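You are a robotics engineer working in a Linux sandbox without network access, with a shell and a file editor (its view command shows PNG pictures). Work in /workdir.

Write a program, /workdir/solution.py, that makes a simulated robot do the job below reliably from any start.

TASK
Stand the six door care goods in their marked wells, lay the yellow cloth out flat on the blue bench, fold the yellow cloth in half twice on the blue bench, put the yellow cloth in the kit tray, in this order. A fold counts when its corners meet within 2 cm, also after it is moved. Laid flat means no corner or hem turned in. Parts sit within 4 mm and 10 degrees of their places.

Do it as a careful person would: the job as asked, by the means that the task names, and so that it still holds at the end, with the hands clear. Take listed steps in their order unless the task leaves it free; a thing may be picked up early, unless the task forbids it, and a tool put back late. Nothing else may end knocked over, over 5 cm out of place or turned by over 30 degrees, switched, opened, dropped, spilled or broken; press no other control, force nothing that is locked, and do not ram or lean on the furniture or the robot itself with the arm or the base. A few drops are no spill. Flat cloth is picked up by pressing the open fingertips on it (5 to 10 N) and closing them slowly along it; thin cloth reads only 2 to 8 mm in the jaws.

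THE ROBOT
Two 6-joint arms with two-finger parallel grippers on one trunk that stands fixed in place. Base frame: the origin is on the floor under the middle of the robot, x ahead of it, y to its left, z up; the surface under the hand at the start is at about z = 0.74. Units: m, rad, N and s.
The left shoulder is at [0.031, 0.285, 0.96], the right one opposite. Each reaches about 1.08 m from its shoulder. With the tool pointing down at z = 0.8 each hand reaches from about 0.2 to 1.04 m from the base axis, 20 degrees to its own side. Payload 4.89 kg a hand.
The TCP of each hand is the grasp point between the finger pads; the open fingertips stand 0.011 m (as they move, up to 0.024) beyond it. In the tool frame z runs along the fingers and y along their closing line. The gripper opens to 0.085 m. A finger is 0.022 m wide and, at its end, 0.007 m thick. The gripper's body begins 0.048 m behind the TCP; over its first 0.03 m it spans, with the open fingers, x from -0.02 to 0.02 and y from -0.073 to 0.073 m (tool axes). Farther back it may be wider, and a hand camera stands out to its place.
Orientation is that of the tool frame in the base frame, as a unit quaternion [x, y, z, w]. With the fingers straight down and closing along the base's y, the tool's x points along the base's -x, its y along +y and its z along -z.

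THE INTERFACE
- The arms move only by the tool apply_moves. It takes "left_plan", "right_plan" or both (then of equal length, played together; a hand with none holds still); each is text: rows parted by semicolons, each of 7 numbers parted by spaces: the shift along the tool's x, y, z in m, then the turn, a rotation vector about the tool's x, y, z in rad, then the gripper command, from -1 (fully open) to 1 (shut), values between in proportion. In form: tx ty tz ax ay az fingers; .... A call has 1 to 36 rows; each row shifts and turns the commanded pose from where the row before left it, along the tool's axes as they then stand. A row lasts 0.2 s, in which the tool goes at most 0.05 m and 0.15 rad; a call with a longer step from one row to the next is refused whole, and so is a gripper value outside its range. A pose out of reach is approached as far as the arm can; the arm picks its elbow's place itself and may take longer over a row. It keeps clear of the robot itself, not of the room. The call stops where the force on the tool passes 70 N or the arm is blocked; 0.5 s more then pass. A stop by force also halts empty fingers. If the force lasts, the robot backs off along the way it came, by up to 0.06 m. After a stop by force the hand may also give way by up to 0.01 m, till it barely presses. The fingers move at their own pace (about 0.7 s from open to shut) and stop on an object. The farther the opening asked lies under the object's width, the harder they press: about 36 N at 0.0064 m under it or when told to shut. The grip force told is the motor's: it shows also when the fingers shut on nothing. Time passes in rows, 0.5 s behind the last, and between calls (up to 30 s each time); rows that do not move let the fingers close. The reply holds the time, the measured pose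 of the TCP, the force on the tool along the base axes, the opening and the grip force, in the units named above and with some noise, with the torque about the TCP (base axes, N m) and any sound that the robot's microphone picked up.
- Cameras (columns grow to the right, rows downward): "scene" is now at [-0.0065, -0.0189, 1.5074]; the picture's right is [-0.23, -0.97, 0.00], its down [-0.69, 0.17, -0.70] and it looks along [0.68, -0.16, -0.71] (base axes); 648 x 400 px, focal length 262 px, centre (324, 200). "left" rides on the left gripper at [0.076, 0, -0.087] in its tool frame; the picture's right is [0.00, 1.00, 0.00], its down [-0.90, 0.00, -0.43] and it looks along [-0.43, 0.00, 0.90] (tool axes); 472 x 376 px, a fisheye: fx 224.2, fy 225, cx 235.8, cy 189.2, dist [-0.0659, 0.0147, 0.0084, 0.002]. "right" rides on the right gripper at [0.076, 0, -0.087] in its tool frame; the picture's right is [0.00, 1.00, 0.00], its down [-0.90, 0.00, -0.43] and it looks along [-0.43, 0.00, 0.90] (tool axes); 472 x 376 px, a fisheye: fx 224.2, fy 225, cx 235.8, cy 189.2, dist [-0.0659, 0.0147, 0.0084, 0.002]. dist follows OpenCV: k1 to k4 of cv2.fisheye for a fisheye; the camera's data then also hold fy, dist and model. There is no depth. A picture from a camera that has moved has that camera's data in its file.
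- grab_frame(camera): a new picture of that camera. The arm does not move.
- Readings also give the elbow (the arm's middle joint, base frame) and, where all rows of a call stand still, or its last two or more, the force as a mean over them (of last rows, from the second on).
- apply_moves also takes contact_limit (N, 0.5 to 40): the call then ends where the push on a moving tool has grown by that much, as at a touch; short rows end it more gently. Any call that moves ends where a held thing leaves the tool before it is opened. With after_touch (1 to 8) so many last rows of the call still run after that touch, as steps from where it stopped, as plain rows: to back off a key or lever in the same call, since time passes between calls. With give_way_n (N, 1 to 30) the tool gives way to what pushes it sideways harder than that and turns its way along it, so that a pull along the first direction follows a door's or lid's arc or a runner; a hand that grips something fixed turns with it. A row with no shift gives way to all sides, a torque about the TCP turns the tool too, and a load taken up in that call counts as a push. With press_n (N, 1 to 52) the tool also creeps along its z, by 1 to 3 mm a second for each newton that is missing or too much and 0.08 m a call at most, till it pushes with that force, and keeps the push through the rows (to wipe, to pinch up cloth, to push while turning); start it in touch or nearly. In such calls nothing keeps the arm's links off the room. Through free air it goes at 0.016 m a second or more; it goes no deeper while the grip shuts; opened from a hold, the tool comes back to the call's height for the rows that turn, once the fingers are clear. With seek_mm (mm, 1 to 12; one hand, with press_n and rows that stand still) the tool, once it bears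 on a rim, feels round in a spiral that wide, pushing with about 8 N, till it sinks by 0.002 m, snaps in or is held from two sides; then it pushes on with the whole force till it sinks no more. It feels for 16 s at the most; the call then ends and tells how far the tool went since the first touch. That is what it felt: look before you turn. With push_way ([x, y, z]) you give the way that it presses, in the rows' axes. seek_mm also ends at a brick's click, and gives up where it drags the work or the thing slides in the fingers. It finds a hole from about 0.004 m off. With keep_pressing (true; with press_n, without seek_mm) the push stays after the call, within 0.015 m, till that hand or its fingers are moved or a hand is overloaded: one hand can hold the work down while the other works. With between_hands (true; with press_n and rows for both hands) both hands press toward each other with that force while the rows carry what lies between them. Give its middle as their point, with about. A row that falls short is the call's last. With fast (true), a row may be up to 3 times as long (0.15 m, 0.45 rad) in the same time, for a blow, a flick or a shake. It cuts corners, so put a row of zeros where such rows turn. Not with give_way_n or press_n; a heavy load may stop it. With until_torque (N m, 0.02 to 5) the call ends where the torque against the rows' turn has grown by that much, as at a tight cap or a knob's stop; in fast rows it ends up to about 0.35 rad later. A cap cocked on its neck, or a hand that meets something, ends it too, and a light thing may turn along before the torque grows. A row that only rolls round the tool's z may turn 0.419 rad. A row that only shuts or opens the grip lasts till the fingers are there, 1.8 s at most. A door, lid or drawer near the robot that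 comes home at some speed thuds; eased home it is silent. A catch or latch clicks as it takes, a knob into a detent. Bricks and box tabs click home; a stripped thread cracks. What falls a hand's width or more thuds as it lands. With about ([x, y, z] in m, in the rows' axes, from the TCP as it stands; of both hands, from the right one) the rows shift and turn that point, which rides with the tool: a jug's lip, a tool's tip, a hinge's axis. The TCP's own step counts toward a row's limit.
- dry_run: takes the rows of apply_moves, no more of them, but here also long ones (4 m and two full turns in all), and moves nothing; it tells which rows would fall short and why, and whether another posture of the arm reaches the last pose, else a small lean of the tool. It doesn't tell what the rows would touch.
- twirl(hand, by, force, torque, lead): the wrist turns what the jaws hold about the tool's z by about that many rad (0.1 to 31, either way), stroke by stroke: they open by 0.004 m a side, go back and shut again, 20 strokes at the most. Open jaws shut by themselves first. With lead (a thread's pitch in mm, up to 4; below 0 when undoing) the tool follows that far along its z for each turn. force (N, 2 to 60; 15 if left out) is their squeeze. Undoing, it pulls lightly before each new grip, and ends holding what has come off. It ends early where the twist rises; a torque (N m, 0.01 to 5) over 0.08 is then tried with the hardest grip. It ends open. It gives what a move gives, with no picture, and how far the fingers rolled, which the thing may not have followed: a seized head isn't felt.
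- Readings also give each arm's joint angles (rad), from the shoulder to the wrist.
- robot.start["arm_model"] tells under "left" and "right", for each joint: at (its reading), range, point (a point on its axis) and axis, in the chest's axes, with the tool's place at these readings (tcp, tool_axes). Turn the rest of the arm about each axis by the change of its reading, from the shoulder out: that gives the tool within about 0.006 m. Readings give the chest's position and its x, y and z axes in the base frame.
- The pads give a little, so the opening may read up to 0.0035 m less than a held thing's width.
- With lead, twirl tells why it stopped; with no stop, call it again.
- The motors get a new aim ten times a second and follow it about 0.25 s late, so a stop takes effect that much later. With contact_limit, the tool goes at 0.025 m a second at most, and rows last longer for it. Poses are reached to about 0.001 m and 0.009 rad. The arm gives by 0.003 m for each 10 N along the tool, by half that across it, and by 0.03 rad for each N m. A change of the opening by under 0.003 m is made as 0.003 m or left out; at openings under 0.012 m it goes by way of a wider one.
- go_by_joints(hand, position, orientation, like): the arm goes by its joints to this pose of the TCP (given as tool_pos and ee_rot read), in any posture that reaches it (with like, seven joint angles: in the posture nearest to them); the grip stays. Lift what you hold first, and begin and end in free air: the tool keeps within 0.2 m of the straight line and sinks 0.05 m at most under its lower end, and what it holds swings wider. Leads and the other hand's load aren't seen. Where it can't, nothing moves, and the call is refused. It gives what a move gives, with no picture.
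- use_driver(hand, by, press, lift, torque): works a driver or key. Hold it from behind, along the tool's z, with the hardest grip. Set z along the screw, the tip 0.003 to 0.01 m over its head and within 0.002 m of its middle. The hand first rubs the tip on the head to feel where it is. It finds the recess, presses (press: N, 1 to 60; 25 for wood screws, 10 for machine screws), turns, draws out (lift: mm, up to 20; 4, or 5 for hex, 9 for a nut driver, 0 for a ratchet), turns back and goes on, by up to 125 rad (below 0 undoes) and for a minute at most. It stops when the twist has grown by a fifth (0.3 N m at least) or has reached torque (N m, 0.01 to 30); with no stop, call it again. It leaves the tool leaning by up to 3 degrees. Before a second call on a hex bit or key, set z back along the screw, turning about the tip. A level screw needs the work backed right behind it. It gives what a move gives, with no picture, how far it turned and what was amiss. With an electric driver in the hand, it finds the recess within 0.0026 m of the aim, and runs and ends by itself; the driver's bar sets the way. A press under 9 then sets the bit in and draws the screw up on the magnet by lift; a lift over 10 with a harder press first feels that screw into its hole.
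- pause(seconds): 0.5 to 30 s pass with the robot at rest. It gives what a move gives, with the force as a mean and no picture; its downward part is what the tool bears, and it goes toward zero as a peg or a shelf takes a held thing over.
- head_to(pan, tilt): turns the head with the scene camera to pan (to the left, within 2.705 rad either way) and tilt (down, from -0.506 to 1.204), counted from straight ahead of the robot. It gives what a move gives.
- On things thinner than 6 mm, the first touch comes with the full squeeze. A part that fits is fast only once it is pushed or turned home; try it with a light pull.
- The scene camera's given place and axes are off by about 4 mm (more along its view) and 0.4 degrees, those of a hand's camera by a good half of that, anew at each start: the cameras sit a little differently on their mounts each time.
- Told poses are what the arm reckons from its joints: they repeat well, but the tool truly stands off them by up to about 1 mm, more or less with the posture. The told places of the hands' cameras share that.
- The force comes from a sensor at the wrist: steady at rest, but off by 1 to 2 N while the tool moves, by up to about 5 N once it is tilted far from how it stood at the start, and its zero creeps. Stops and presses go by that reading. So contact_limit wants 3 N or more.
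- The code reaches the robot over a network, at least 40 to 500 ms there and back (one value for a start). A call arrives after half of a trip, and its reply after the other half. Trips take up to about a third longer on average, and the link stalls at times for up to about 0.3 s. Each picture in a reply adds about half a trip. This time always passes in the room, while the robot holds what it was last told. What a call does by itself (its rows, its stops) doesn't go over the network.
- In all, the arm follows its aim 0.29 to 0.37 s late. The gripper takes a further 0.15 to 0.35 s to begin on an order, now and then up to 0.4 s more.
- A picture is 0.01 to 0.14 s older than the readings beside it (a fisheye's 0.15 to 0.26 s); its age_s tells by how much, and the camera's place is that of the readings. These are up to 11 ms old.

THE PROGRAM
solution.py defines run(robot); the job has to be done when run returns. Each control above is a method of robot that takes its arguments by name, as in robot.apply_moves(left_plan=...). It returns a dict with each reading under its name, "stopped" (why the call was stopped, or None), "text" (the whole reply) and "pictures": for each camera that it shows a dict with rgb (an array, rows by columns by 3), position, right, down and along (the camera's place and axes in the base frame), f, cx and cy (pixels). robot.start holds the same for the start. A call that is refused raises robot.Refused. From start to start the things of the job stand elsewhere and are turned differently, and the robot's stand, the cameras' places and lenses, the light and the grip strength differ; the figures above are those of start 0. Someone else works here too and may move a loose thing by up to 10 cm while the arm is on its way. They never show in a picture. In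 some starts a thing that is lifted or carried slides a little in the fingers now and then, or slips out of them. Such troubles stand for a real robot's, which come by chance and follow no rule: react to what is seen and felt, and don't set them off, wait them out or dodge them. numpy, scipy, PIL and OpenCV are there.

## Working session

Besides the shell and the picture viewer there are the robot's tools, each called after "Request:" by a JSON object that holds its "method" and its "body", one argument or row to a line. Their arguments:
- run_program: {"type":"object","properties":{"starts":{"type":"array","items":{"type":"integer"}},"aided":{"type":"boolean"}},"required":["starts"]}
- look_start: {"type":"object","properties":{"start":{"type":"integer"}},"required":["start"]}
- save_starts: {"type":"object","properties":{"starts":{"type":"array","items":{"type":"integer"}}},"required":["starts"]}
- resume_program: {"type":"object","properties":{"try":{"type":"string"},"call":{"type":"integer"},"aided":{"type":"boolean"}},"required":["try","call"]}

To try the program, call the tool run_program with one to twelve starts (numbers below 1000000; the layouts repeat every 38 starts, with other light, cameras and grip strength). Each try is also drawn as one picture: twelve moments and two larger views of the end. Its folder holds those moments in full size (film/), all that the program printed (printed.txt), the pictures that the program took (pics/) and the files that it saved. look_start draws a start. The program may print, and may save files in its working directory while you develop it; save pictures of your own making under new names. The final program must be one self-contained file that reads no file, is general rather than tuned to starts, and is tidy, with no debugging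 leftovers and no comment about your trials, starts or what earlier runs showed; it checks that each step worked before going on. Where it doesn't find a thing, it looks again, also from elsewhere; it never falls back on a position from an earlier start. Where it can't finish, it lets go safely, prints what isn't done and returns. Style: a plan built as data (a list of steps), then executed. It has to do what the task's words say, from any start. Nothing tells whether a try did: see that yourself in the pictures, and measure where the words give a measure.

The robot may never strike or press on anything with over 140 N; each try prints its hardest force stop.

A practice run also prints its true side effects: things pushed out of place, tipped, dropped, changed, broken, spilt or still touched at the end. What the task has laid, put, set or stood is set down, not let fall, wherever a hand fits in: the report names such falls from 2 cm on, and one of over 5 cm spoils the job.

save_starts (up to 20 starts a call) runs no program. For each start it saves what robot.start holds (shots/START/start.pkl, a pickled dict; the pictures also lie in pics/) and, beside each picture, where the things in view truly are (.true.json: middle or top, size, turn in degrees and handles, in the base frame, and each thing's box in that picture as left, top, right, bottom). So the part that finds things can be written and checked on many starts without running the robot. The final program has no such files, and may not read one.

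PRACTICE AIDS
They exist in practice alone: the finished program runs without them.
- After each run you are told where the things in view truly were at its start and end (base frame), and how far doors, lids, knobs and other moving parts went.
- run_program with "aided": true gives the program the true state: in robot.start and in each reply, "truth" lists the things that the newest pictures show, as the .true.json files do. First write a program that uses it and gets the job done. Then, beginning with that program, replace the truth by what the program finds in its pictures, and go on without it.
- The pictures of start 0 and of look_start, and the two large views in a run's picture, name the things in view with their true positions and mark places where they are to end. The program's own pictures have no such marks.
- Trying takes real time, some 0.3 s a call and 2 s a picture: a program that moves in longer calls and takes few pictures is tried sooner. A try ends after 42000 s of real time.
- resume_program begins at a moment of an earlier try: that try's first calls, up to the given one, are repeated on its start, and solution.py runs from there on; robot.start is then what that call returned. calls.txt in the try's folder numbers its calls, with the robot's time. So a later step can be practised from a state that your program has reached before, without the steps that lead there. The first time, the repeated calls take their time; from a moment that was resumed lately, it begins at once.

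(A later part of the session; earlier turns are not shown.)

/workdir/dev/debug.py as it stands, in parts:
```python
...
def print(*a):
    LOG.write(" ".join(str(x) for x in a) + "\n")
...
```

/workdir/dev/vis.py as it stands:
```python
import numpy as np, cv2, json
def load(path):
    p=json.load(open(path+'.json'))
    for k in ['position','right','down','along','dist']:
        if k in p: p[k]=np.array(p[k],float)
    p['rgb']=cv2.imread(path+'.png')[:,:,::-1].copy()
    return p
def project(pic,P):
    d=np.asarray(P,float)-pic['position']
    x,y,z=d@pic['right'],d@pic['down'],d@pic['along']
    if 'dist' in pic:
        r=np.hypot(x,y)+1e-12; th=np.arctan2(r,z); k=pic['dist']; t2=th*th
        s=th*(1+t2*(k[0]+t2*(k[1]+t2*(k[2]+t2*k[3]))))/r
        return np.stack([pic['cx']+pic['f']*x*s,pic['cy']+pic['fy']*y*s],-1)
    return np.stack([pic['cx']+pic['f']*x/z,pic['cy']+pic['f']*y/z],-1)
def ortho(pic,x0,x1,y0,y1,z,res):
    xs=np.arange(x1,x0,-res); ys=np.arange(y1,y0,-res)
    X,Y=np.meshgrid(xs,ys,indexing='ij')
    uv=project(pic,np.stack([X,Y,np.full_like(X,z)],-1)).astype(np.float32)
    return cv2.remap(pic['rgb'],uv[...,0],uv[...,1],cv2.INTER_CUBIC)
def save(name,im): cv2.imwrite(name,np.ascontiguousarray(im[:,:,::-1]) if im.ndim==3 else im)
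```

```bash
cd /workdir && cat dev/exp16.py dev/debug.py dev/ld.py dev/miss.py dev/rep.py dev/drag.py dev/strip.py dev/crop.py dev/fake.py dev/kin.py build.sh
```

```text
DEVCAMS = ["scene"]
def twice(rig, name, step, *view):
    for attempt in range(2):
        tag(name); c = survey(rig, *view)
        if name == "fold1t" and c.area > 0.56: raise Trouble("fold came open")
        tag({"fold1": "gturn", "fold1t": "gf2", "fold2": "gstow"}[name])
        try:
            return step(rig, c)
        except Trouble as e:
            print("TROUBLE", e); put_cloth_down(rig)
    raise Trouble("twice")
def run(robot):
    rig = Rig(robot)
    robot.head_to(pan=-0.1, tilt=0.65)
    try:
        slide(rig, -0.33, -0.43)
        heaps = 0
        for n in range(7):
            tag(f"r{n}" if n else "heap"); c = survey(rig)
            if c.lies_flat() or n == 6 or n == 5 and c.area > 0.95: break
            try:
                tag(f"g{n}")
                if c.is_heap():
                    heaps += 1; open_heap(rig, c, 0.014 + 0.007 * heaps)
                elif c.has_side_turned_in():
                    print("SIDE"); draw_by_side(rig, c)
                else:
                    draw_out(rig, c)
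            except Trouble as e:
                print("TROUBLE", e); put_cloth_down(rig)
        if c.area < 0.9: raise Trouble("not flat")
        tag("gf1"); first_fold(rig, c)
        twice(rig, "fold1", turn_lengthwise, 0.743, (0.66, LANE))
        twice(rig, "fold1t", second_fold, 0.743, (0.66, LANE))
        slide(rig, -0.427, -0.327)
        twice(rig, "fold2", lambda rig, c: stow(rig, c, (0.762, -0.33)), 0.744, (0.61, LANE + 0.04), 0.2)
        tag("end"); survey(rig, 0.756, (0.76, -0.33), 0.2)
    except Trouble as e:
        print("FAILED", e); tag("gfail"); rig.look("scene")
    except Exception:
        print(traceback.format_exc())


# ---- debugging layer ----
import pickle, time, traceback
LOG = open("log.txt", "w", buffering=1)
def print(*a):
    LOG.write(" ".join(str(x) for x in a) + "\n")
np.set_printoptions(precision=4, suppress=True, linewidth=200)
TAG = ["look"]; COUNT = [0]; TRUTH = [None]; KNOWN = {}
_play = Rig.play
def play(self, tracks, options):
    t = time.time()
    try:
        return _play(self, tracks, options)
    finally:
        extra = {k: v for k, v in self.now.items() if ("reach" in k or k == "stopped" or "sound" in k or "heard" in k) and v}
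        print(f"  t={self.now['t']:.1f}", *[f"{h[0]} {self.pose(h)[0]} e{np.linalg.norm(self.pose(h)[0] - tracks[h][-1][0]) * 1000:.1f} w={self.width(h):.4f} g={self.now[h + '_grasp_force']} F={self.now[h + '_force']}" for h in tracks], options or "", str(extra)[:260] if extra else "", f"({time.time() - t:.0f}s)")
Rig.play = play
_look = Rig.look
class Tap:
    def __init__(self, robot): self.robot = robot
    def __getattr__(self, k): return getattr(self.robot, k)
    def grab_frame(self, camera):
        r = self.robot.grab_frame(camera=camera)
        TRUTH[0] = r.get("truth"); COUNT[0] += 1
        pickle.dump(dict(r["pictures"][camera], truth=TRUTH[0], mount=RIG[0].mount[camera], now={k: v for k, v in RIG[0].now.items() if k not in ("pictures", "arm_model")}), open(f"d{COUNT[0]:03d}_{TAG[0]}_{camera}.pkl", "wb"))
        for c in TRUTH[0] or []:
            if "centre" in c:
                old = KNOWN.get(c["name"]); KNOWN[c["name"]] = c
                if c["name"] != "yellow cloth" and (old is None or np.linalg.norm(np.subtract(old["centre"], c["centre"])) > 0.0015 or old["tilt"] != c["tilt"]):
                    print("THING", TAG[0], c["name"], c["centre"], "yaw", c["yaw"], "tilt", c["tilt"])
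            if c["name"] == "yellow cloth":
                print("CLOTH", TAG[0], c["own_corners"], c["top_z"], c["lies_open"])
        return r
RIG = [None]
_init = Rig.__init__
def init(self, robot):
    RIG[0] = self
    _init(self, Tap(robot)); self.mount['scene'] = np.zeros(6)
    for h in HANDS:
        w = self.now[h + "_grip_width"]
        self.gap[h] = OPEN if w > 0.08 else 0.0 if w < 0.01 else w
Rig.__init__ = init
def tag(t):
    TAG[0] = t
    print("==", t)
def slide(rig, y0, y1):
    R = upright(np.pi / 2)
    rig.move({"right": [(np.array([0.6635, y0, 0.87]), R, 0.03), (np.array([0.6635, y0, 0.777]),)]})
    rig.set_gap(["right"], 0.0)
    rig.move({"right": [(np.array([0.6635, y1, 0.777]),)]}, speed=0.06)
    rig.set_gap(["right"], 0.03)
    rig.move({"right": [(np.array([0.6635, y1, 0.87]),)]})
def DEV(t):
    old = TAG[0]; TAG[0] = t
    for cam in DEVCAMS: RIG[0].look(cam)
    TAG[0] = old
DEVCAMS = ["right"]
def show(c):
    print("OUTLINE area", round(c.area, 3), "len", c.lengths, "blunt", c.blunt, "waves", np.array(c.waves), "corners", np.round(c.corners, 3).tolist())
    return c
if "run" in globals():
    _run = run
    def run(robot):
        try:
            _run(robot)
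            tag("final"); RIG[0].look("scene"); print("END t", RIG[0].now["t"])
        except Exception:
            print(traceback.format_exc())
import sys,glob,pickle,os,numpy as np
sys.path.insert(0,'/workdir/dev')
from vis import ortho,save
np.set_printoptions(precision=4,suppress=True,linewidth=220)
def source(*names):
    ns={'DEV':None}; exec(''.join(open(f'/workdir/src/{n}.py').read() for n in names),ns); return ns
def pics(pat): return [dict(pickle.load(open(f,'rb')),file=f.split('runs/')[1]) for f in sorted(glob.glob('/workdir/runs/'+pat))]
def starts(run): return sorted(int(d.split('start')[-1]) for d in glob.glob(f'/workdir/runs/{run}_start*'))
def things(p): return {t['name']:t for t in p['truth'] or [] if 'centre' in t}
import sys,re; sys.path.insert(0,'/workdir/dev')
from ld import *
run=sys.argv[1]; W=dict(white=.095,beige=.064,red=.033,brown=.002,door=-.035,green=-.082); H=dict(door=.0405,green=.0175)
num=lambda s:np.array(re.findall(r'-?\d+\.?\d*(?:e-?\d+)?',s),float)
A=[]
for s in starts(run):
    L=open(f'/workdir/runs/{run}_start{s}/log.txt').read().split('\n'); out=[]; tray=None
    for i,l in enumerate(L):
        if l.startswith('THING') and 'kit tray' in l: tray=num(l.split('kit tray')[1])
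        if l.startswith('HOVER'): name=l.split()[1]; hov=num(l.split(']')[0])
        if l.startswith('WELL ['):
            n=num(l); well,foot,true=n[:3],n[4:7],n[7:10]; true=true-[0,0,H.get(name,.0275)]
            ew=well[:2]-tray[:2]-[.105,W[name]]; ef=foot-true
            k=0
            for m in L[i+1:]:
                if m.startswith('INSERT'): k+=1; last=num(m)
                if m.startswith('=='): break
            A.append((s,list(W).index(name),*ew,*ef,k)); out.append(f"{name[:3]} w{np.round(ew*1000,1)} f{np.round(ef*1000,1)} t{n[10]:.0f} k{k}".replace('  ',' '))
    print(s,' | '.join(out))
A=np.array(A); A[:,2:7]*=1000
print('well',A[:,2:4].mean(0),'foot',A[:,4:7].mean(0),'miss',(A[:,2:4]-A[:,4:6]).mean(0),(A[:,2:4]-A[:,4:6]).std(0))
for k,n in enumerate(W): B=A[A[:,1]==k]; print(n,len(B),'well',B[:,2:4].mean(0).round(2),'foot',B[:,4:7].mean(0).round(2),'tries',B[:,7])
import sys,glob,re,numpy as np
# rep.py RUN : corner gaps per stage
for d in sorted(glob.glob(f'/workdir/runs/{sys.argv[1]}_start*'),key=lambda d:int(d.split('start')[-1])):
    out=[]
    for l in open(d+'/log.txt'):
        if l.startswith('VARIANT'): out.append(l.strip()[8:])
        m=re.match(r'CLOTH (\S+) (\[\[.*\]\]) (\S+) (\S+)',l)
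        if m:
            t=m[1]; K=np.array(eval(m[2])); D=lambda i,j:np.linalg.norm(K[i]-K[j])*1000
            if t.startswith('fold1'):
                a=min([(D(0,3),D(1,2)),(D(0,1),D(3,2))],key=max); out.append(f"{t}:{a[0]:.0f},{a[1]:.0f}")
            elif t.startswith('fold2') or t.startswith('end'):
                out.append(f"{t}:{max(D(i,j) for i in range(4) for j in range(4)):.0f}/{max(np.linalg.norm(K[i,:2]-K[j,:2])*1000 for i in range(4) for j in range(4)):.0f}")
            elif t!='heap': out.append(f"{t}:{m[4]}")
        if l.startswith(('TROUBLE','FAILED','Traceback')): out.append('<'+l.strip()[:110]+'>')
    print(d.split('start')[-1],' '.join(out))
import sys,glob,re,numpy as np
# drag.py RUN: per pick-up, true near corners before / after drag / after bite
np.set_printoptions(precision=0,suppress=True,linewidth=250)
want=sys.argv[2].split(',') if len(sys.argv)>2 else None
for d in sorted(glob.glob(f'/workdir/runs/{sys.argv[1]}_start*'),key=lambda d:int(d.split('start')[-1])):
    tag=None; prev=None; out=None; press=[]
    for l in open(d+'/log.txt'):
        if l.startswith('=='): tag=l.split()[1]
        if 'press_n' in l:
            m=re.findall(r'[lr] \[([^\]]*)\]',l); press.append([np.array(x.split(),float) for x in m])
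        if l.startswith('OUTLINE'): out=np.array(eval(l.split('corners')[1]))
        m=re.match(r'CLOTH (\S+) (\[\[.*\]\]) (\S+) (\S+)',l)
        if m:
            K=np.array(eval(m[2]))
            if m[1]=='gdrag': dr=K; mv=[(press[-1][i][0]-press[-2][i][0])*1000 for i in (0,1)]
            elif m[1]=='gbit':
                if want and tag not in want: continue
                idx=[i for i in np.argsort(-dr[:,1]) if dr[i,0]<0.62]
                f=lambda K:' '.join(f"{(K[i,0]-.59)*1000:4.0f}/{(K[i,2]-.74)*1000:<3.0f}" for i in idx)
                print(d.split('start')[-1].rjust(3),tag.ljust(5),'meas',((out[[0,3],0]-.59)*1000),'true',f(prev),'| move',np.array(mv),'| drag',f(dr),'| bit',f(K))
            else: prev=K
import sys,glob,pickle; sys.path.insert(0,'/workdir/dev')
from vis import *
# strip.py run starts tags scale
run=sys.argv[1]; starts=sys.argv[2].split(','); tags=sys.argv[3].split(','); res=float(sys.argv[4]); per=int(sys.argv[5]) if len(sys.argv)>5 else 1
rows=[]
for s in starts:
    row=[]
    for tag in tags:
        fs=sorted(glob.glob(f'/workdir/runs/{run}_start{s}/d*_{tag}_*.pkl'))
        n=len(np.arange(0.98,0.56,-res)); im=np.zeros((n,len(np.arange(0.13,-0.29,-res)),3),np.uint8)
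        if fs:
            p=pickle.load(open(fs[-1],'rb')); im=ortho(p,0.56,0.98,-0.29,0.13,0.742,res)
            for t in p['truth'] or []:
                if t['name']=='yellow cloth':
                    for i,c in enumerate(t['own_corners']): cv2.circle(im,(int((0.13-c[1])/res),int((0.98-c[0])/res)),2,[(255,0,0),(0,160,0),(0,0,255),(0,0,0)][i],-1)
                    cv2.putText(im,f"{s} {tag} {t['lies_open']}",(2,12),0,0.45,(255,255,255),1)
        row.append(im)
    rows.append(np.hstack(row))
while len(rows)%per: rows.append(rows[0]*0)
save('/workdir/pics/m.png',np.vstack([np.hstack(rows[i:i+per]) for i in range(0,len(rows),per)]))
import sys,glob,pickle; sys.path.insert(0,'/workdir/dev')
from vis import *
import os
cols=int(sys.argv[1]); sc=float(sys.argv[2]); x0,x1,y0,y1=map(int,sys.argv[3].split(','))
ims=[]
for pat in sys.argv[4:]:
  for f in sorted(glob.glob('/workdir/runs/'+pat)):
    p=pickle.load(open(f,'rb')); im=cv2.resize(p['rgb'][y0:y1,x0:x1],None,fx=sc,fy=sc,interpolation=cv2.INTER_CUBIC)
    im=(255*(im/255.)**0.75).astype(np.uint8)
    cv2.putText(im,f.split('/')[-2].split('start')[-1]+' '+os.path.basename(f)[1:-4],(3,14),0,0.5,(255,0,0),1); ims.append(im)
while len(ims)%cols: ims.append(ims[0]*0)
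save('/workdir/pics/m.png',np.vstack([np.hstack(ims[i:i+cols]) for i in range(0,len(ims),cols)]))
"""Kinematic stand-in: checks rows, reach and code paths."""
import sys,pickle,numpy as np,glob,os
from scipy.spatial.transform import Rotation as Rot
sys.path.insert(0,'/workdir/dev'); import kin
os.makedirs('/tmp/fk',exist_ok=True); os.chdir('/tmp/fk')
ns={}; exec(open('/workdir/solution.py').read(),ns)
class Robot:
    class Refused(Exception): pass
    def __init__(s,pics):
        s.start=pickle.load(open('/workdir/shots/5/start.pkl','rb')); s.now={k:v for k,v in s.start.items() if k!='pictures'}; s.pics=pics
        s.arm={h:kin.Arm(s.start,h) for h in ('left','right')}
        for h,a in s.arm.items(): a.ik(a.tcp,a.R0)
    def head_to(s,**k): return s.now
    def grab_frame(s,camera):
        p=pickle.load(open(s.pics.get(ns['TAG'][0],s.pics['flat']),'rb')); return dict(pictures={camera:p},truth=p['truth'])
    def apply_moves(s,**k):
        s.now=dict(s.now,stopped=None); hs=[h for h in ('left','right') if h+'_plan' in k]; warn={}
        for rows in zip(*[k[h+'_plan'].split(';') for h in hs]):
            if 'contact_limit' in k and len(hs)==2 and abs(s.now['left_tool_pos'][1]-s.now['right_tool_pos'][1])>0.25: s.now['stopped']='touch'; break
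            for h,r in zip(hs,rows):
                p=np.array(s.now[h+'_tool_pos']); R=Rot.from_quat(s.now[h+'_ee_rot'])
                r=np.array(r.split(),float); assert np.linalg.norm(r[:3])<=0.05 and np.linalg.norm(r[3:6])<=0.15
                p=p+R.apply(r[:3]); R=R*Rot.from_rotvec(r[3:6]); m=ns['spare_reach'](h,p,R.as_matrix()); e,room,j=s.arm[h].ik(p,R.as_matrix())
                if m<0.008: warn['REACH'+h]=min(warn.get('REACH'+h,(9,)),(round(m,3),p.round(3).tolist()))
                if room<0.03: warn['JOINT'+h]=min(warn.get('JOINT'+h,(9,)),(round(room,3),j,p.round(3).tolist()))
                s.now[h+'_tool_pos']=p; s.now[h+'_ee_rot']=R.as_quat(); s.now[h+'_grip_width']=max(0.002,(1-r[6])/2*0.085); s.now[h+'_grasp_force']=20
            d=kin.gap(*s.arm.values())
            if d<0.03: warn['ARMS']=min(warn.get('ARMS',(9,)),(round(d,3),np.round(s.now['left_tool_pos'],3).tolist(),np.round(s.now['right_tool_pos'],3).tolist()))
        for w,v in warn.items(): print(ns['TAG'][0],w,*v)
        rows=k[hs[0]+'_plan'].split(';'); assert len(rows)<=36
        s.now['t']+=0.2*len(rows)+0.7
        return s.now

class Sq:
    def __init__(s,x0,x1,y0,y1,area=1):
        s.corners=s.tips=np.array([[x0,y1],[x1,y1],[x1,y0],[x0,y0]]); s.middle=s.corners.mean(0); s.area=area; s.lengths=s.blunt=s.waves=np.zeros(4)
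    def lies_flat(s): return s.area==1
    def is_heap(s): return False
    def has_side_turned_in(s): return s.area==.85
    def near_corners(s): return list(s.corners[[0,3]])
Real=ns['Outline']; cnt=[0]
def Out(view,z,window=None):
    t=ns['TAG'][0]
    if window is not None and t in('gf1','gf2'):
        x,y=window[0]+0.03,(window[2]+window[3])/2; return Sq(x,x+.1,y,y)
    if t=='r2': return Sq(.60,.897,-.225,.03,.85)
    if t=='r3': return Sq(.605,.897,-.236,.056)
    if t=='fold1': return Sq(.6,.746,-.236,.056,.5)
    if t=='fold1t': return Sq(.596,.888,-.135,.015,.5)
    if t=='fold2': return Sq(.602,.75,-.14,.01)
    if t=='fold2p':
        cnt[0]+=1; d=[0,.014,.028][min(cnt[0],2)]; return Sq(.602-d,.75-d,-.163,-.017)
    return Real(view,z)
ns['Outline']=Out
g=lambda p:glob.glob('/workdir/runs/'+p)[0]
ns['run'](Robot(dict(heap=g('018_start36/d001*'),g0=g('018_start36/d001*'),r1=g('017_start12/d*_r1_*'),flat=g('013_start4/d*two*'))))
import numpy as np
from scipy.spatial.transform import Rotation as Rot
class Arm:
    def __init__(s,start,h):
        m=start['arm_model'][h]; s.at=np.array(m['at']); s.rng=np.array(m['range']); s.pt=np.array(m['point'])+[0,0,0.96]; s.ax=np.array(m['axis'],float)
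        s.tcp=np.array(m['tcp'])+[0,0,0.96]; s.R0=np.array(m['tool_axes']).T; s.q=s.at.copy(); s.idx=[0,1,3,4,5,6]
    def fk(s,q):
        R=np.eye(3); t=np.zeros(3); P=[]; A=[]
        for i in s.idx:
            p=R@s.pt[i]+t; a=R@s.ax[i]/np.linalg.norm(s.ax[i]); P.append(p); A.append(a)
            D=Rot.from_rotvec(a*(q[i]-s.at[i])).as_matrix(); R=D@R; t=D@(t-p)+p
        return R@s.tcp+t,R@s.R0,np.array(P),np.array(A)
    def ik(s,p,R):
        q=s.q.copy()
        for _ in range(12):
            pp,RR,P,A=s.fk(q); e=np.r_[p-pp,Rot.from_matrix(R@RR.T).as_rotvec()]
            if abs(e).max()<1e-4: break
            J=np.vstack([np.cross(A,pp-P).T,A.T]); q[s.idx]+=np.clip(np.linalg.solve(J.T@J+1e-5*np.eye(6),J.T@e),-.3,.3)
        s.q=q; s.P=np.vstack([P,pp-RR[:,2]*0.075]); s.tool=(pp,RR)
        room=np.minimum(q-s.rng[:,0],s.rng[:,1]-q)[s.idx]
        return abs(e).max(),room.min(),s.idx[int(room.argmin())]
    def balls(s):
        P=s.P; out=[]
        for a,b,r in ((P[2],P[3],0.045),(P[3],P[4],0.045),(P[4],P[5],0.045),(P[5],P[6],0.038)):
            out+=[(*(a+(b-a)*u),r) for u in np.linspace(0,1,9)]
        p,R=s.tool; out.append((*(p+R@[0.076,0,-0.095]),0.025))
        return np.array(out)
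def gap(a,b):
    A,B=a.balls(),b.balls(); return (np.linalg.norm(A[:,None,:3]-B[None,:,:3],axis=2)-A[:,3:]-B[:,3]).min()
#!/bin/sh
# dev build: ./build.sh [extra files]
cat src/a_view.py src/b_rig.py src/c_find.py src/d_goods.py src/e_cloth.py src/f_plan.py dev/debug.py "$@" > solution.py
python -m py_compile solution.py
```

```bash
cd /workdir && python dev/rep.py 020; python dev/rep.py 019; python dev/drag.py 020 gturn,gf2,gstow | cut -c1-230; ls runs/020_start21 | head -60
```

```text
1 g0:0.24 r1:0.72 gdrag:0.75 gbit:0.75 <TROUBLE a hand has missed the cloth or a layer of it> r2:0.75 gdrag:0.75 gbit:0.75 <TROUBLE a hand has missed the cloth or a layer of it> r3:0.75 gdrag:0.75 gbit:0.75 <TROUBLE a hand has missed the cloth or a layer of it> r4:0.75 gdrag:0.75 gbit:0.75 <TROUBLE a hand has missed the cloth or a layer of it> r5:0.75 gdrag:0.75 gbit:0.75 <TROUBLE a hand has missed the cloth or a layer of it> r6:0.75 <FAILED not flat> gfail:0.75
2 g0:0.32 r1:0.38 g1:0.38 r2:0.53 gdrag:0.56 gbit:0.56 r3:0.99 gdrag:0.97 gbit:0.98 gf1:0.51 gf1:0.51 fold1:4,8 gdrag:0.46 gbit:0.48 fold1t:3,30 gdrag:0.5 gbit:0.49 gf2:0.24 gf2:0.24 fold2:11/11 gdrag:0.25 gbit:0.25 end:13/9
3 g0:0.3 r1:0.66 gdrag:0.61 gbit:0.62 r2:0.97 gdrag:0.96 gbit:0.96 r3:1.0 gdrag:0.98 gbit:0.99 gf1:0.52 gf1:0.52 fold1:1,3 gdrag:0.49 gbit:0.49 <TROUBLE a hand has missed the cloth or a layer of it> fold1:4,10 gdrag:0.42 gbit:0.41 <TROUBLE a hand has missed the cloth or a layer of it> <FAILED twice> gfail:0.41
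6 g0:0.3 r1:0.67 gdrag:0.68 gbit:0.68 r2:0.99 gdrag:0.97 gbit:0.98 gf1:0.52 gf1:0.52 fold1:4,9 gdrag:0.49 gbit:0.5 fold1t:1,10 gdrag:0.51 gbit:0.5 gf2:0.28 gf2:0.28 fold2:9/9 gdrag:0.27 gbit:0.26 end:7/7
7 g0:0.33 r1:0.64 gdrag:0.76 gbit:0.76 r2:0.99 gdrag:0.98 gbit:0.98 gf1:0.53 gf1:0.53 fold1:2,5 gdrag:0.5 gbit:0.5 fold1t:159,8 gdrag:0.48 gbit:0.48 gf2:0.35 gf2:0.35 fold2:175/175 gdrag:0.33 gbit:0.33 end:160/160
9 g0:0.27 r1:0.5 gdrag:0.55 gbit:0.55 <TROUBLE a hand has missed the cloth or a layer of it> r2:0.55 gdrag:0.55 gbit:0.55 r3:0.99 gdrag:0.99 gbit:0.99 gf1:0.52 gf1:0.52 fold1:2,9 gdrag:0.48 gbit:0.49 fold1t:2,9 gdrag:0.5 gbit:0.5 gf2:0.27 gf2:0.27 fold2:8/7 gdrag:0.26 gbit:0.26 end:7/7
11 g0:0.31 r1:0.63 gdrag:0.65 gbit:0.66 r2:0.98 gdrag:0.99 gbit:0.99 gf1:0.52 gf1:0.52 fold1:2,4 gdrag:0.5 gbit:0.52 fold1t:4,6 gdrag:0.52 gbit:0.52 gf2:0.27 gf2:0.27 fold2:10/9 gdrag:0.27 gbit:0.26 end:10/9
13 g0:0.26 r1:0.56 gdrag:0.53 gbit:0.56 r2:1.0 gdrag:0.98 gbit:0.98 gf1:0.51 gf1:0.52 fold1:5,4 gdrag:0.5 gbit:0.51 fold1t:2,6 gdrag:0.5 gbit:0.5 gf2:0.27 gf2:0.27 fold2:9/9 gdrag:0.27 gbit:0.26 end:19/19
14 g0:0.25 r1:0.52 gdrag:0.49 gbit:0.51 r2:1.0 gdrag:0.98 gbit:0.98 gf1:0.52 gf1:0.52 fold1:1,2 gdrag:0.5 gbit:0.52 fold1t:1,5 gdrag:0.5 gbit:0.51 gf2:0.27 gf2:0.27 fold2:4/3 gdrag:0.27 gbit:0.27 end:11/9
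16 g0:0.28 r1:0.45 gdrag:0.47 gbit:0.48 r2:0.99 gdrag:0.98 gbit:0.98 r3:1.0 gdrag:0.97 gbit:0.99 gf1:0.5 gf1:0.5 fold1:5,3 gdrag:0.46 gbit:0.47 <TROUBLE a hand has missed the cloth or a layer of it> fold1:17,4 gdrag:0.38 gbit:0.37 <TROUBLE a hand has missed the cloth or a layer of it> <FAILED twice> gfail:0.37
21 g0:0.32 r1:0.78 gdrag:0.86 gbit:0.86 r2:0.99 gdrag:0.99 gbit:0.99 gf1:0.52 gf1:0.52 fold1:6,11 gdrag:0.5 gbit:0.51 fold1t:3,12 gdrag:0.5 gbit:0.5 gf2:0.27 gf2:0.27 fold2:14/14 gdrag:0.27 gbit:0.26 end:25/25
27 g0:0.3 r1:0.5 gdrag:0.51 gbit:0.51 r2:0.98 gdrag:0.98 gbit:0.97 gf1:0.51 gf1:0.51 fold1:4,6 gdrag:0.49 gbit:0.52 fold1t:2,8 gdrag:0.51 gbit:0.51 gf2:0.27 gf2:0.27 fold2:8/8 gdrag:0.27 gbit:0.26 end:4/4
2 0 drag g0:0.32 r1:0.77 gdrag:0.76 gbit:0.75 r2:0.99 gdrag:0.99 gbit:0.99 gf1:0.56 gf1:0.56 fold1:5,7 gdrag:0.53 gbit:0.52 fold1t:9,10 gbit:0.52 gf2:0.29 gf2:0.29 fold2:24/24 fold2p:24/24 fold2p:24/24 gbit:0.26 end:24/24
4 1 g0:0.36 r1:0.54 gdrag:0.52 gbit:0.54 r2:0.82 r3:0.63 gdrag:0.63 gbit:0.62 r4:0.99 gdrag:0.99 gbit:0.98 gf1:0.52 gf1:0.52 fold1:10,2 gbit:0.51 fold1t:12,5 gbit:0.5 gf2:0.28 gf2:0.28 fold2:17/15 fold2p:16/14 fold2p:20/13 gbit:0.26 end:18/16
5 2 g0:0.3 r1:0.72 gdrag:0.76 gbit:0.76 r2:0.98 gdrag:1.0 gbit:1.0 gf1:0.52 gf1:0.52 fold1:4,12 gbit:0.51 fold1t:8,10 gbit:0.51 gf2:0.27 gf2:0.27 fold2:9/8 fold2p:8/8 gbit:0.26 end:7/7
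8 3 drag g0:0.3 r1:0.8 gdrag:0.81 gbit:0.81 r2:0.98 gdrag:0.98 gbit:0.98 gf1:0.52 gf1:0.52 fold1:3,7 gdrag:0.51 gbit:0.51 fold1t:5,9 gbit:0.51 gf2:0.27 gf2:0.27 fold2:6/5 fold2p:7/6 fold2p:5/4 gbit:0.26 end:6/6
10 4 g0:0.31 r1:0.7 gdrag:0.7 gbit:0.72 r2:0.99 gdrag:0.99 gbit:0.99 gf1:0.52 gf1:0.52 fold1:5,8 gbit:0.51 fold1t:8,9 gbit:0.51 gf2:0.27 gf2:0.27 fold2:10/9 fold2p:9/9 fold2p:9/9 gbit:0.26 end:12/12
12 5 g0:0.27 r1:0.63 gdrag:0.61 gbit:0.63 r2:0.99 gdrag:0.97 gbit:0.97 gf1:0.53 gf1:0.53 fold1:5,12 gbit:0.51 fold1t:11,12 gbit:0.51 gf2:0.27 gf2:0.27 fold2:9/9 fold2p:9/9 fold2p:13/8 gbit:0.26 end:10/10
13 6 drag g0:0.26 r1:0.59 gdrag:0.56 gbit:0.59 r2:0.99 gdrag:1.0 gbit:0.99 gf1:0.56 gf1:0.56 fold1:5,16 gdrag:0.53 gbit:0.51 fold1t:16,188 <FAILED fold came open> gfail:0.57
21 7 g0:0.32 r1:0.79 gdrag:0.81 gbit:0.8 r2:0.99 gdrag:0.98 gbit:0.98 gf1:0.52 gf1:0.52 fold1:4,25 gbit:0.52 fold1t:4,25 gbit:0.5 gf2:0.28 gf2:0.28 fold2:13/13 fold2p:13/12 <FAILED a hand has no cloth> gfail:0.27
27 8 g0:0.3 r1:0.63 gdrag:0.65 gbit:0.68 r2:0.98 gdrag:0.99 gbit:0.99 gf1:0.52 gf1:0.52 fold1:5,18 gbit:0.5 fold1t:14,173 <FAILED fold came open> gfail:0.56
31 9 g0:0.3 r1:0.72 gdrag:0.79 gbit:0.79 r2:0.99 gdrag:1.0 gbit:0.98 gf1:0.52 gf1:0.52 fold1:2,5 gbit:0.5 fold1t:11,6 gbit:0.51 gf2:0.27 gf2:0.27 fold2:12/11 fold2p:12/11 fold2p:12/11 gbit:0.25 end:11/9
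34 10 g0:0.27 r1:0.64 gdrag:0.63 gbit:0.64 r2:0.97 gdrag:0.99 gbit:1.0 gf1:0.53 gf1:0.53 fold1:2,11 gbit:0.52 fold1t:11,11 gbit:0.51 gf2:0.28 gf2:0.28 fold2:7/6 fold2p:7/6 fold2p:7/7 gbit:0.25 end:5/5
36 11 g0:0.29 r1:0.55 gdrag:0.57 gbit:0.58 r2:0.84 r3:0.65 gdrag:0.65 gbit:0.65 r4:0.98 gdrag:0.99 gbit:0.98 gf1:0.52 gf1:0.52 fold1:4,12 gbit:0.5 fold1t:9,9 gbit:0.5 gf2:0.3 gf2:0.3 fold2:9/9 fold2p:9/9 fold2p:11/9 gbit:0.25 end:11/11
  2 gturn meas [ 7. 11.] true    6/1      2/1      9/1      5/6   | move [-28. -33.] | drag  -19/-11  -17/-18   -6/-19  -18/-20 | bit  -22/19   -15/16     5/5    -25/21 
  2 gf2   meas [ 8. 10.] true    8/5     10/5   | move [-29. -31.] | drag  -21/-5   -21/-9  | bit  -21/17   -20/16 
  2 gstow meas [15. 21.] true   26/4     23/1     18/5     19/5   | move [-38. -43.] | drag  -16/-1   -16/-9   -24/-1   -24/-1  | bit  -13/14   -15/14   -23/19   -22/18 
  3 gturn meas [10. 21.] true    5/1      5/2     19/1     17/3   | move [-32. -40.] | drag   -9/-27   -9/-26  -13/-15  -21/-11 | bit   -9/-27   -4/-4   -19/18   -23/20 
  3 gturn meas [  5. -18.] true   -8/-24   -8/-28  -13/-16  -22/-11 | move [-25.  -5.] | drag   -8/-51   -6/-55   -6/-25  -16/-24 | bit   -6/-18    1/-53   -3/-27  -14/-26
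  6 gturn meas [10.  4.] true   11/1      7/1      5/2      5/1   | move [-31. -26.] | drag  -15/-11  -18/-13  -21/-6   -16/-12 | bit  -17/16   -21/19   -20/18   -18/17 
  6 gf2   meas [5. 5.] true    7/1      6/1   | move [-25. -26.] | drag  -16/-10  -15/-10 | bit  -18/16   -16/15 
  6 gstow meas [ 4. 14.] true   15/1     24/1     18/1     16/2   | move [-26. -35.] | drag  -20/-3   -11/-2   -17/-3   -19/-2  | bit  -18/16    -8/11   -15/14   -18/17 
  7 gturn meas [10.  7.] true   12/1     12/2      6/1      6/1   | move [-37. -29.] | drag  -15/-21  -16/-20  -20/-9   -16/-12 | bit  -14/-24   -5/12   -20/19   -19/18 
  7 gf2   meas [9. 6.] true    9/1   | move [-31. -28.] | drag  -19/-17 | bit  -22/17 
  7 gstow meas [-3. -2.] true  -34/-5    -4/1     26/2   | move [-13. -19.] | drag  -39/-27  -19/-15    8/2   | bit   -4/9    -23/17     8/2  
  9 gturn meas [ 9. 14.] true    7/1      6/1     14/2      9/1   | move [-31. -36.] | drag  -16/-16  -17/-16  -15/-15  -15/-21 | bit  -22/18   -23/19   -21/19     0/9  
  9 gf2   meas [11.  9.] true    7/2      6/1   | move [-31. -30.] | drag  -21/-8   -21/-9  | bit  -20/18   -20/17 
  9 gstow meas [14. 22.] true   22/4     20/8     20/7     22/7   | move [-37. -44.] | drag  -19/-10  -22/-7   -22/-9   -21/-8  | bit  -20/17   -22/20   -22/19   -21/18 
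 11 gturn meas [14. 10.] true   11/2     13/1      8/1      9/1   | move [-35. -31.] | drag  -20/-12  -18/-13  -20/-11  -18/-12 | bit  -22/19   -19/17   -21/19   -20/18 
 11 gf2   meas [6. 6.] true    4/2      7/1   | move [-27. -27.] | drag  -21/-8   -17/-9  | bit  -20/18   -16/16 
 11 gstow meas [16. 13.] true   12/4     15/2     19/2     20/1   | move [-38. -36.] | drag  -23/-2   -19/-4   -16/-3   -14/-3  | bit  -21/19   -17/17   -14/15   -11/13 
 13 gturn meas [18. 11.] true   17/1     12/1     11/2      7/1   | move [-39. -33.] | drag  -17/-13  -21/-15  -20/-9   -21/-17 | bit  -19/18   -24/21   -23/21   -20/19 
 13 gf2   meas [1. 5.] true    3/2      5/1   | move [-23. -25.] | drag  -20/-8   -18/-9  | bit  -19/18   -18/17 
 13 gstow meas [11. 23.] true   21/1     23/1     23/1     23/3   | move [-36. -44.] | drag  -22/-8   -20/-7   -21/-5   -21/-3  | bit  -20/17   -19/17   -19/18   -19/19 
 14 gturn meas [15. 10.] true   12/1     11/1     10/2      8/1   | move [-36. -31.] | drag  -17/-15  -19/-16  -20/-6   -18/-12 | bit  -19/18   -22/20   -18/17   -20/17 
 14 gf2   meas [5. 9.] true    6/2      6/1   | move [-27. -28.] | drag  -18/-10  -18/-12 | bit  -20/16   -19/15 
 14 gstow meas [19. 19.] true   18/3     20/1     19/2     21/1   | move [-42. -42.] | drag  -21/-4   -20/-6   -21/-5   -19/-5  | bit  -21/17   -18/14   -20/16   -18/15 
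 16 gturn meas [21. 24.] true   16/2     20/1     18/1     15/1   | move [-43. -45.] | drag  -20/-16  -14/-19  -12/-26  -14/-25 | bit  -29/21    -1/7    -10/-27  -14/-26
 16 gturn meas [-3.  2.] true  -19/-23   -2/-23  -10/-27  -14/-26 | move [-19. -22.] | drag  -12/-44    4/-38  -13/-50  -16/-48 | bit  -17/-9     7/-40   -4/-20   -7/-18
 21 gturn meas [9. 6.] true   11/1      8/2     14/9      6/1   | move [-30. -28.] | drag  -16/-10  -18/-10  -15/4    -17/-11 | bit  -17/16   -20/18   -13/14   -18/16 
 21 gf2   meas [2. 5.] true    9/2      6/1   | move [-23. -26.] | drag  -17/-3   -18/-7  | bit  -15/15   -17/15 
 21 gstow meas [-1. 17.] true   18/1     19/1     22/2     18/1   | move [-33. -38.] | drag  -17/-9   -19/-4   -17/0    -19/-4  | bit  -18/15   -17/15   -15/15   -17/16 
 27 gturn meas [16.  8.] true   13/3     16/1      8/3      7/1   | move [-37. -30.] | drag  -18/-15  -14/-15  -21/-6   -18/-12 | bit  -21/19   -17/16   -19/18   -19/18 
 27 gf2   meas [3. 6.] true    5/2      6/1   | move [-24. -26.] | drag  -20/-5   -17/-9  | bit  -19/17   -17/15 
 27 gstow meas [13.  9.] true    7/3      9/2     15/1     12/1   | move [-34. -32.] | drag  -23/-4   -21/-6   -16/-5   -19/-5  | bit  -22/19   -20/18   -14/14   -17/16 
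calls.txt
d001_heap_right.pkl
d002_g0_right.pkl
d003_r1_right.pkl
d004_gdrag_scene.pkl
d005_gbit_scene.pkl
d006_r2_right.pkl
d007_gdrag_scene.pkl
d008_gbit_scene.pkl
d009_gf1_left.pkl
d010_gf1_right.pkl
d011_fold1_right.pkl
d012_gdrag_scene.pkl
d013_gbit_scene.pkl
d014_fold1t_right.pkl
d015_gdrag_scene.pkl
d016_gbit_scene.pkl
d017_gf2_left.pkl
d018_gf2_right.pkl
d019_fold2_right.pkl
d020_gdrag_scene.pkl
d021_gbit_scene.pkl
d022_end_right.pkl
film
film.png
log.txt
pics
printed.txt
solution.py
```

```bash
cd /workdir && for s in 13 21 14 2 27 6; do echo "-- $s"; grep -E "^CLOTH (gbit|end)" runs/020_start$s/log.txt | tail -2; done; tail -22 runs/020_start21/log.txt | cut -c1-200; python dev/crop.py 3 1.4 100,400,20,300 '020_start21/d*_end_*' '020_start13/d*_end_*' '020_start14/d*_end_*'
```

```text
-- 13
CLOTH gbit [[0.571, -0.142, 0.759], [0.57, -0.132, 0.757], [0.571, -0.136, 0.757], [0.571, -0.14, 0.758]] 0.763 0.26
CLOTH end [[0.685, -0.404, 0.758], [0.668, -0.395, 0.757], [0.685, -0.399, 0.754], [0.685, -0.402, 0.757]] 0.771 0.25
-- 21
CLOTH gbit [[0.575, -0.145, 0.755], [0.572, -0.133, 0.755], [0.573, -0.138, 0.755], [0.573, -0.144, 0.756]] 0.761 0.26
CLOTH end [[0.689, -0.402, 0.75], [0.667, -0.39, 0.747], [0.688, -0.395, 0.748], [0.686, -0.401, 0.748]] 0.764 0.27
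-- 14
CLOTH gbit [[0.569, -0.125, 0.757], [0.572, -0.125, 0.754], [0.572, -0.127, 0.755], [0.57, -0.125, 0.756]] 0.759 0.27
CLOTH end [[0.683, -0.396, 0.755], [0.675, -0.397, 0.747], [0.684, -0.397, 0.753], [0.683, -0.395, 0.753]] 0.76 0.25
-- 2
CLOTH gbit [[0.568, -0.133, 0.758], [0.577, -0.124, 0.754], [0.575, -0.129, 0.754], [0.567, -0.129, 0.759]] 0.761 0.25
CLOTH end [[0.684, -0.399, 0.759], [0.688, -0.391, 0.755], [0.688, -0.398, 0.747], [0.685, -0.396, 0.76]] 0.768 0.24
-- 27
CLOTH gbit [[0.568, -0.114, 0.759], [0.576, -0.115, 0.754], [0.573, -0.116, 0.756], [0.57, -0.114, 0.758]] 0.759 0.26
CLOTH end [[0.684, -0.396, 0.749], [0.687, -0.398, 0.747], [0.684, -0.398, 0.748], [0.684, -0.396, 0.748]] 0.762 0.25
-- 6
CLOTH gbit [[0.572, -0.138, 0.757], [0.582, -0.137, 0.751], [0.575, -0.138, 0.754], [0.572, -0.136, 0.756]] 0.759 0.26
CLOTH end [[0.69, -0.399, 0.749], [0.694, -0.398, 0.747], [0.688, -0.397, 0.747], [0.687, -0.396, 0.748]] 0.761 0.26
  t=262.3 l [ 0.6044 -0.0063  0.7679] e0.8 w=0.0000 g=26.0 F=[1.6, -0.5, 4.5] r [ 0.6053 -0.1349  0.7676] e1.3 w=0.0000 g=27.1 F=[2.9, -0.4, 4.8] {'press_n': 4}  (10s)
  t=263.7 l [ 0.6036 -0.0071  0.8114] e2.1 w=0.0000 g=26.4 F=[0.3, -0.6, -0.5] r [ 0.6027 -0.1336  0.8126] e1.6 w=0.0000 g=27.1 F=[1.1, -0.6, -0.9]   (8s)
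CLOTH gdrag [[0.573, -0.146, 0.74], [0.573, -0.133, 0.731], [0.571, -0.14, 0.736], [0.571, -0.146, 0.736]] 0.755 0.27
  t=267.1 l [ 0.5365 -0.0045  0.7488] e0.4 w=0.0488 g=0.0 F=[1.1, -1.4, -2.4] r [ 0.5365 -0.136   0.7488] e0.4 w=0.0480 g=0.0 F=[0.9, 0.6, -0.4]   (4s)
  t=268.8 l [ 0.5773 -0.004   0.7493] e0.7 w=0.0488 g=0.1 F=[1.2, -1.2, -2.6] r [ 0.5773 -0.1357  0.7494] e0.8 w=0.0480 g=0.0 F=[0.1, 0.9, -0.9]   (5s)
  t=270.4 l [ 0.5733 -0.0049  0.7742] e0.6 w=0.0488 g=0.0 F=[1.1, -1.1, -2.8] r [ 0.5734 -0.1357  0.7738] e0.5 w=0.0480 g=0.0 F=[1.4, 0.6, -1.7]   (8s)
  t=272.6 l [ 0.5636 -0.0036  0.7597] e0.3 w=0.0144 g=0.2 F=[1.2, -1.6, -2.0] r [ 0.5631 -0.1369  0.76  ] e0.2 w=0.0136 g=0.1 F=[0.0, 0.9, -0.4]   (12s)
  t=274.4 l [ 0.5636 -0.0035  0.7597] e0.1 w=0.0028 g=33.3 F=[1.3, -1.6, -2.3] r [ 0.5631 -0.1369  0.76  ] e0.0 w=0.0028 g=33.5 F=[0.0, 1.1, -0.6]   (12s)
BITE 0.013458886232299612 0.5844588862322996
CLOTH gbit [[0.575, -0.145, 0.755], [0.572, -0.133, 0.755], [0.573, -0.138, 0.755], [0.573, -0.144, 0.756]] 0.761 0.26
  t=277.5 l [0.6673 0.0006 0.9582] e0.5 w=0.0028 g=33.1 F=[1.6, -2.9, -1.9] r [ 0.6677 -0.1319  0.9593] e1.4 w=0.0028 g=34.0 F=[-0.1, 2.5, 0.1]   (23s)
  t=281.1 l [ 0.829  -0.2597  0.9376] e0.9 w=0.0028 g=33.8 F=[1.4, -2.1, -1.4] r [ 0.8283 -0.392   0.941 ] e1.2 w=0.0028 g=33.4 F=[1.1, 2.4, 0.4]   (25s)
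  t=284.3 l [ 0.6947 -0.2596  0.7812] e1.1 w=0.0028 g=33.7 F=[2.1, -3.8, -1.0] r [ 0.6942 -0.3919  0.7822] e0.5 w=0.0028 g=33.9 F=[1.2, 3.2, 0.6]   (24s)
  t=286.1 l [ 0.6948 -0.2596  0.7813] e0.1 w=0.0176 g=0.1 F=[1.3, -0.6, -1.1] r [ 0.6944 -0.392   0.7811] e1.1 w=0.0176 g=0.0 F=[1.2, 0.9, -0.2]   (11s)
  t=287.7 l [ 0.6636 -0.2371  0.827 ] e0.5 w=0.0176 g=0.1 F=[1.0, -1.0, -1.4] r [ 0.661  -0.3932  0.8312] e0.9 w=0.0176 g=0.0 F=[0.7, 0.5, -0.6]   (7s)
  t=289.5 l [ 0.6636 -0.237   0.8271] e0.1 w=0.0396 g=0.0 F=[1.3, -0.9, -1.3] r [ 0.661  -0.3931  0.8312] e0.1 w=0.0396 g=0.0 F=[0.8, 0.6, -0.6]   (2s)
  t=290.9 l [ 0.6636 -0.237   0.8774] e0.3 w=0.0396 g=0.1 F=[1.1, -0.6, -1.4] r [ 0.6609 -0.3933  0.8811] e0.2 w=0.0396 g=0.1 F=[0.6, 0.9, -0.7]   (2s)
  t=292.7 l [ 0.653  -0.0778  0.9404] e0.7 w=0.0396 g=0.0 F=[1.1, -0.8, -0.7] r [ 0.6539 -0.3195  0.9406] e0.6 w=0.0396 g=0.1 F=[1.2, -0.1, -0.1]   (2s)
== end
  t=294.9 l [0.6013 0.1793 0.9614] e2.0 w=0.0488 g=0.1 F=[0.1, -0.6, 0.4] r [ 0.7601 -0.33    0.939 ] e1.0 w=0.0852 g=0.1 F=[0.7, -0.1, -0.9]   (2s)
CLOTH end [[0.689, -0.402, 0.75], [0.667, -0.39, 0.747], [0.688, -0.395, 0.748], [0.686, -0.401, 0.748]] 0.764 0.27
OUTLINE area 0.246 len [0.1376 0.146  0.143  0.1501] blunt [0.0013 0.0005 0.0022 0.013 ] waves [0.0022 0.0015 0.0111 0.0021] corners [[0.682, -0.254], [0.819, -0.261], [0.813, -0.407], [0.67, -0.404]]
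```

View /workdir/pics/m.png

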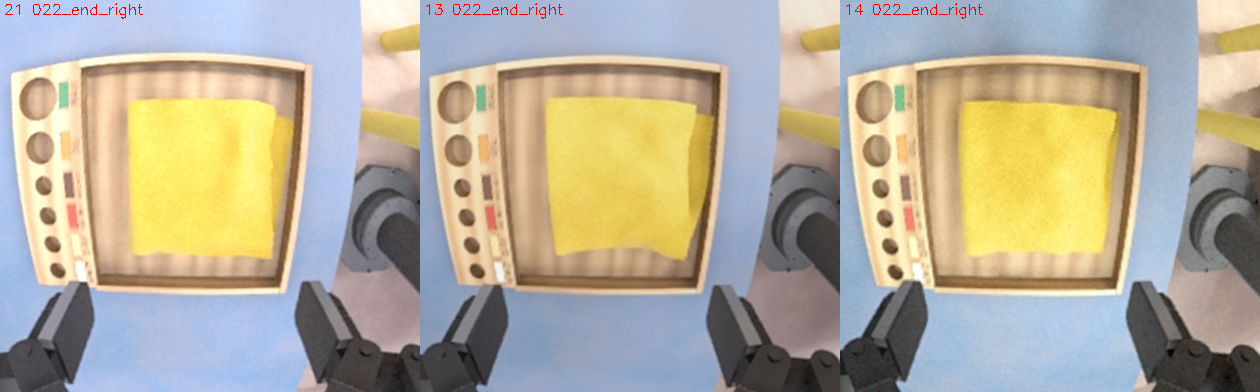

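```bash
cd /workdir && cat > dev/vec.py <<'EOF'
import sys,glob,re,numpy as np
# vec.py RUN : corner offsets (mm) between layers, per stage
np.set_printoptions(precision=0,suppress=True,linewidth=250)
for d in sorted(glob.glob(f'/workdir/runs/{sys.argv[1]}_start*'),key=lambda d:int(d.split('start')[-1])):
    out=[]; top=None; last=None
    for l in open(d+'/log.txt'):
        m=re.match(r'CLOTH (\S+) (\[\[.*\]\]) (\S+) (\S+)',l)
        if not m: continue
        t=m[1]; K=np.array(eval(m[2]))*1000; f=lambda v:'%3.0f,%3.0f'%(v[0],v[1])
        if t=='gf1':
            top=sorted(np.argsort(-K[:,2])[:2],key=lambda i:-K[i,1]); bot=sorted(set(range(4))-set(top),key=lambda i:-K[i,1])
        if t=='gf2': top2=np.argsort(-K[:,2])[:2]; bot2=np.argsort(-K[:,2])[2:]
        if top is None: continue
        if t in('fold1','fold1t'): out.append(f"{t} L{f(K[top[0]]-K[bot[0]])} R{f(K[top[1]]-K[bot[1]])}")
        if t in('fold2','end'): out.append(f"{t} T-B{f(K[top2].mean(0)-K[bot2].mean(0))} ={max(np.linalg.norm(a-b) for a in K for b in K):2.0f}")
    print(d.split('start')[-1].rjust(3),' | '.join(out))
EOF
python dev/vec.py 020
```

```text
  1 
  2 fold1 L  4,  2 R -4, -4 | fold1t L -2,  2 R  1,-11 | fold2 T-B -6, -5 =11 | end T-B -4, -3 =13
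  3 fold1 L  0,  0 R -2,  0 | fold1 L  0, -1 R -9,  0
  6 fold1 L -4, -2 R  0,  9 | fold1t L  1, -1 R-10,  0 | fold2 T-B -6, -1 = 9 | end T-B -2,  0 = 7
  7 fold1 L  0, -2 R  0,  5 | fold1t L-149,-55 R -8,  1 | fold2 T-B-36,-124 =175 | end T-B-32,-55 =160
  9 fold1 L -1, -2 R  5,  7 | fold1t L  1,  2 R -8,  1 | fold2 T-B -2,  1 = 8 | end T-B  2,  4 = 7
 11 fold1 L -2,  1 R -1,  4 | fold1t L -3,  2 R -6,  0 | fold2 T-B -6,  4 =10 | end T-B -4,  5 =10
 13 fold1 L -5, -2 R  4,  1 | fold1t L -2,  0 R -6, -1 | fold2 T-B  1, -6 = 9 | end T-B  8, -6 =19
 14 fold1 L -1, -1 R  2,  1 | fold1t L  0,  1 R -4,  3 | fold2 T-B -2,  0 = 4 | end T-B  4,  2 =11
 16 fold1 L -4,  3 R -3,  0 | fold1 L-17,  4 R -4, -1
 21 fold1 L -3, -5 R  8,  2 | fold1t L  3,  0 R -5,  8 | fold2 T-B  2, -9 =14 | end T-B 10, -9 =25
 27 fold1 L -3,  0 R  1,  6 | fold1t L -1,  1 R -7,  2 | fold2 T-B -6,  2 = 8 | end T-B -2,  2 = 4
```

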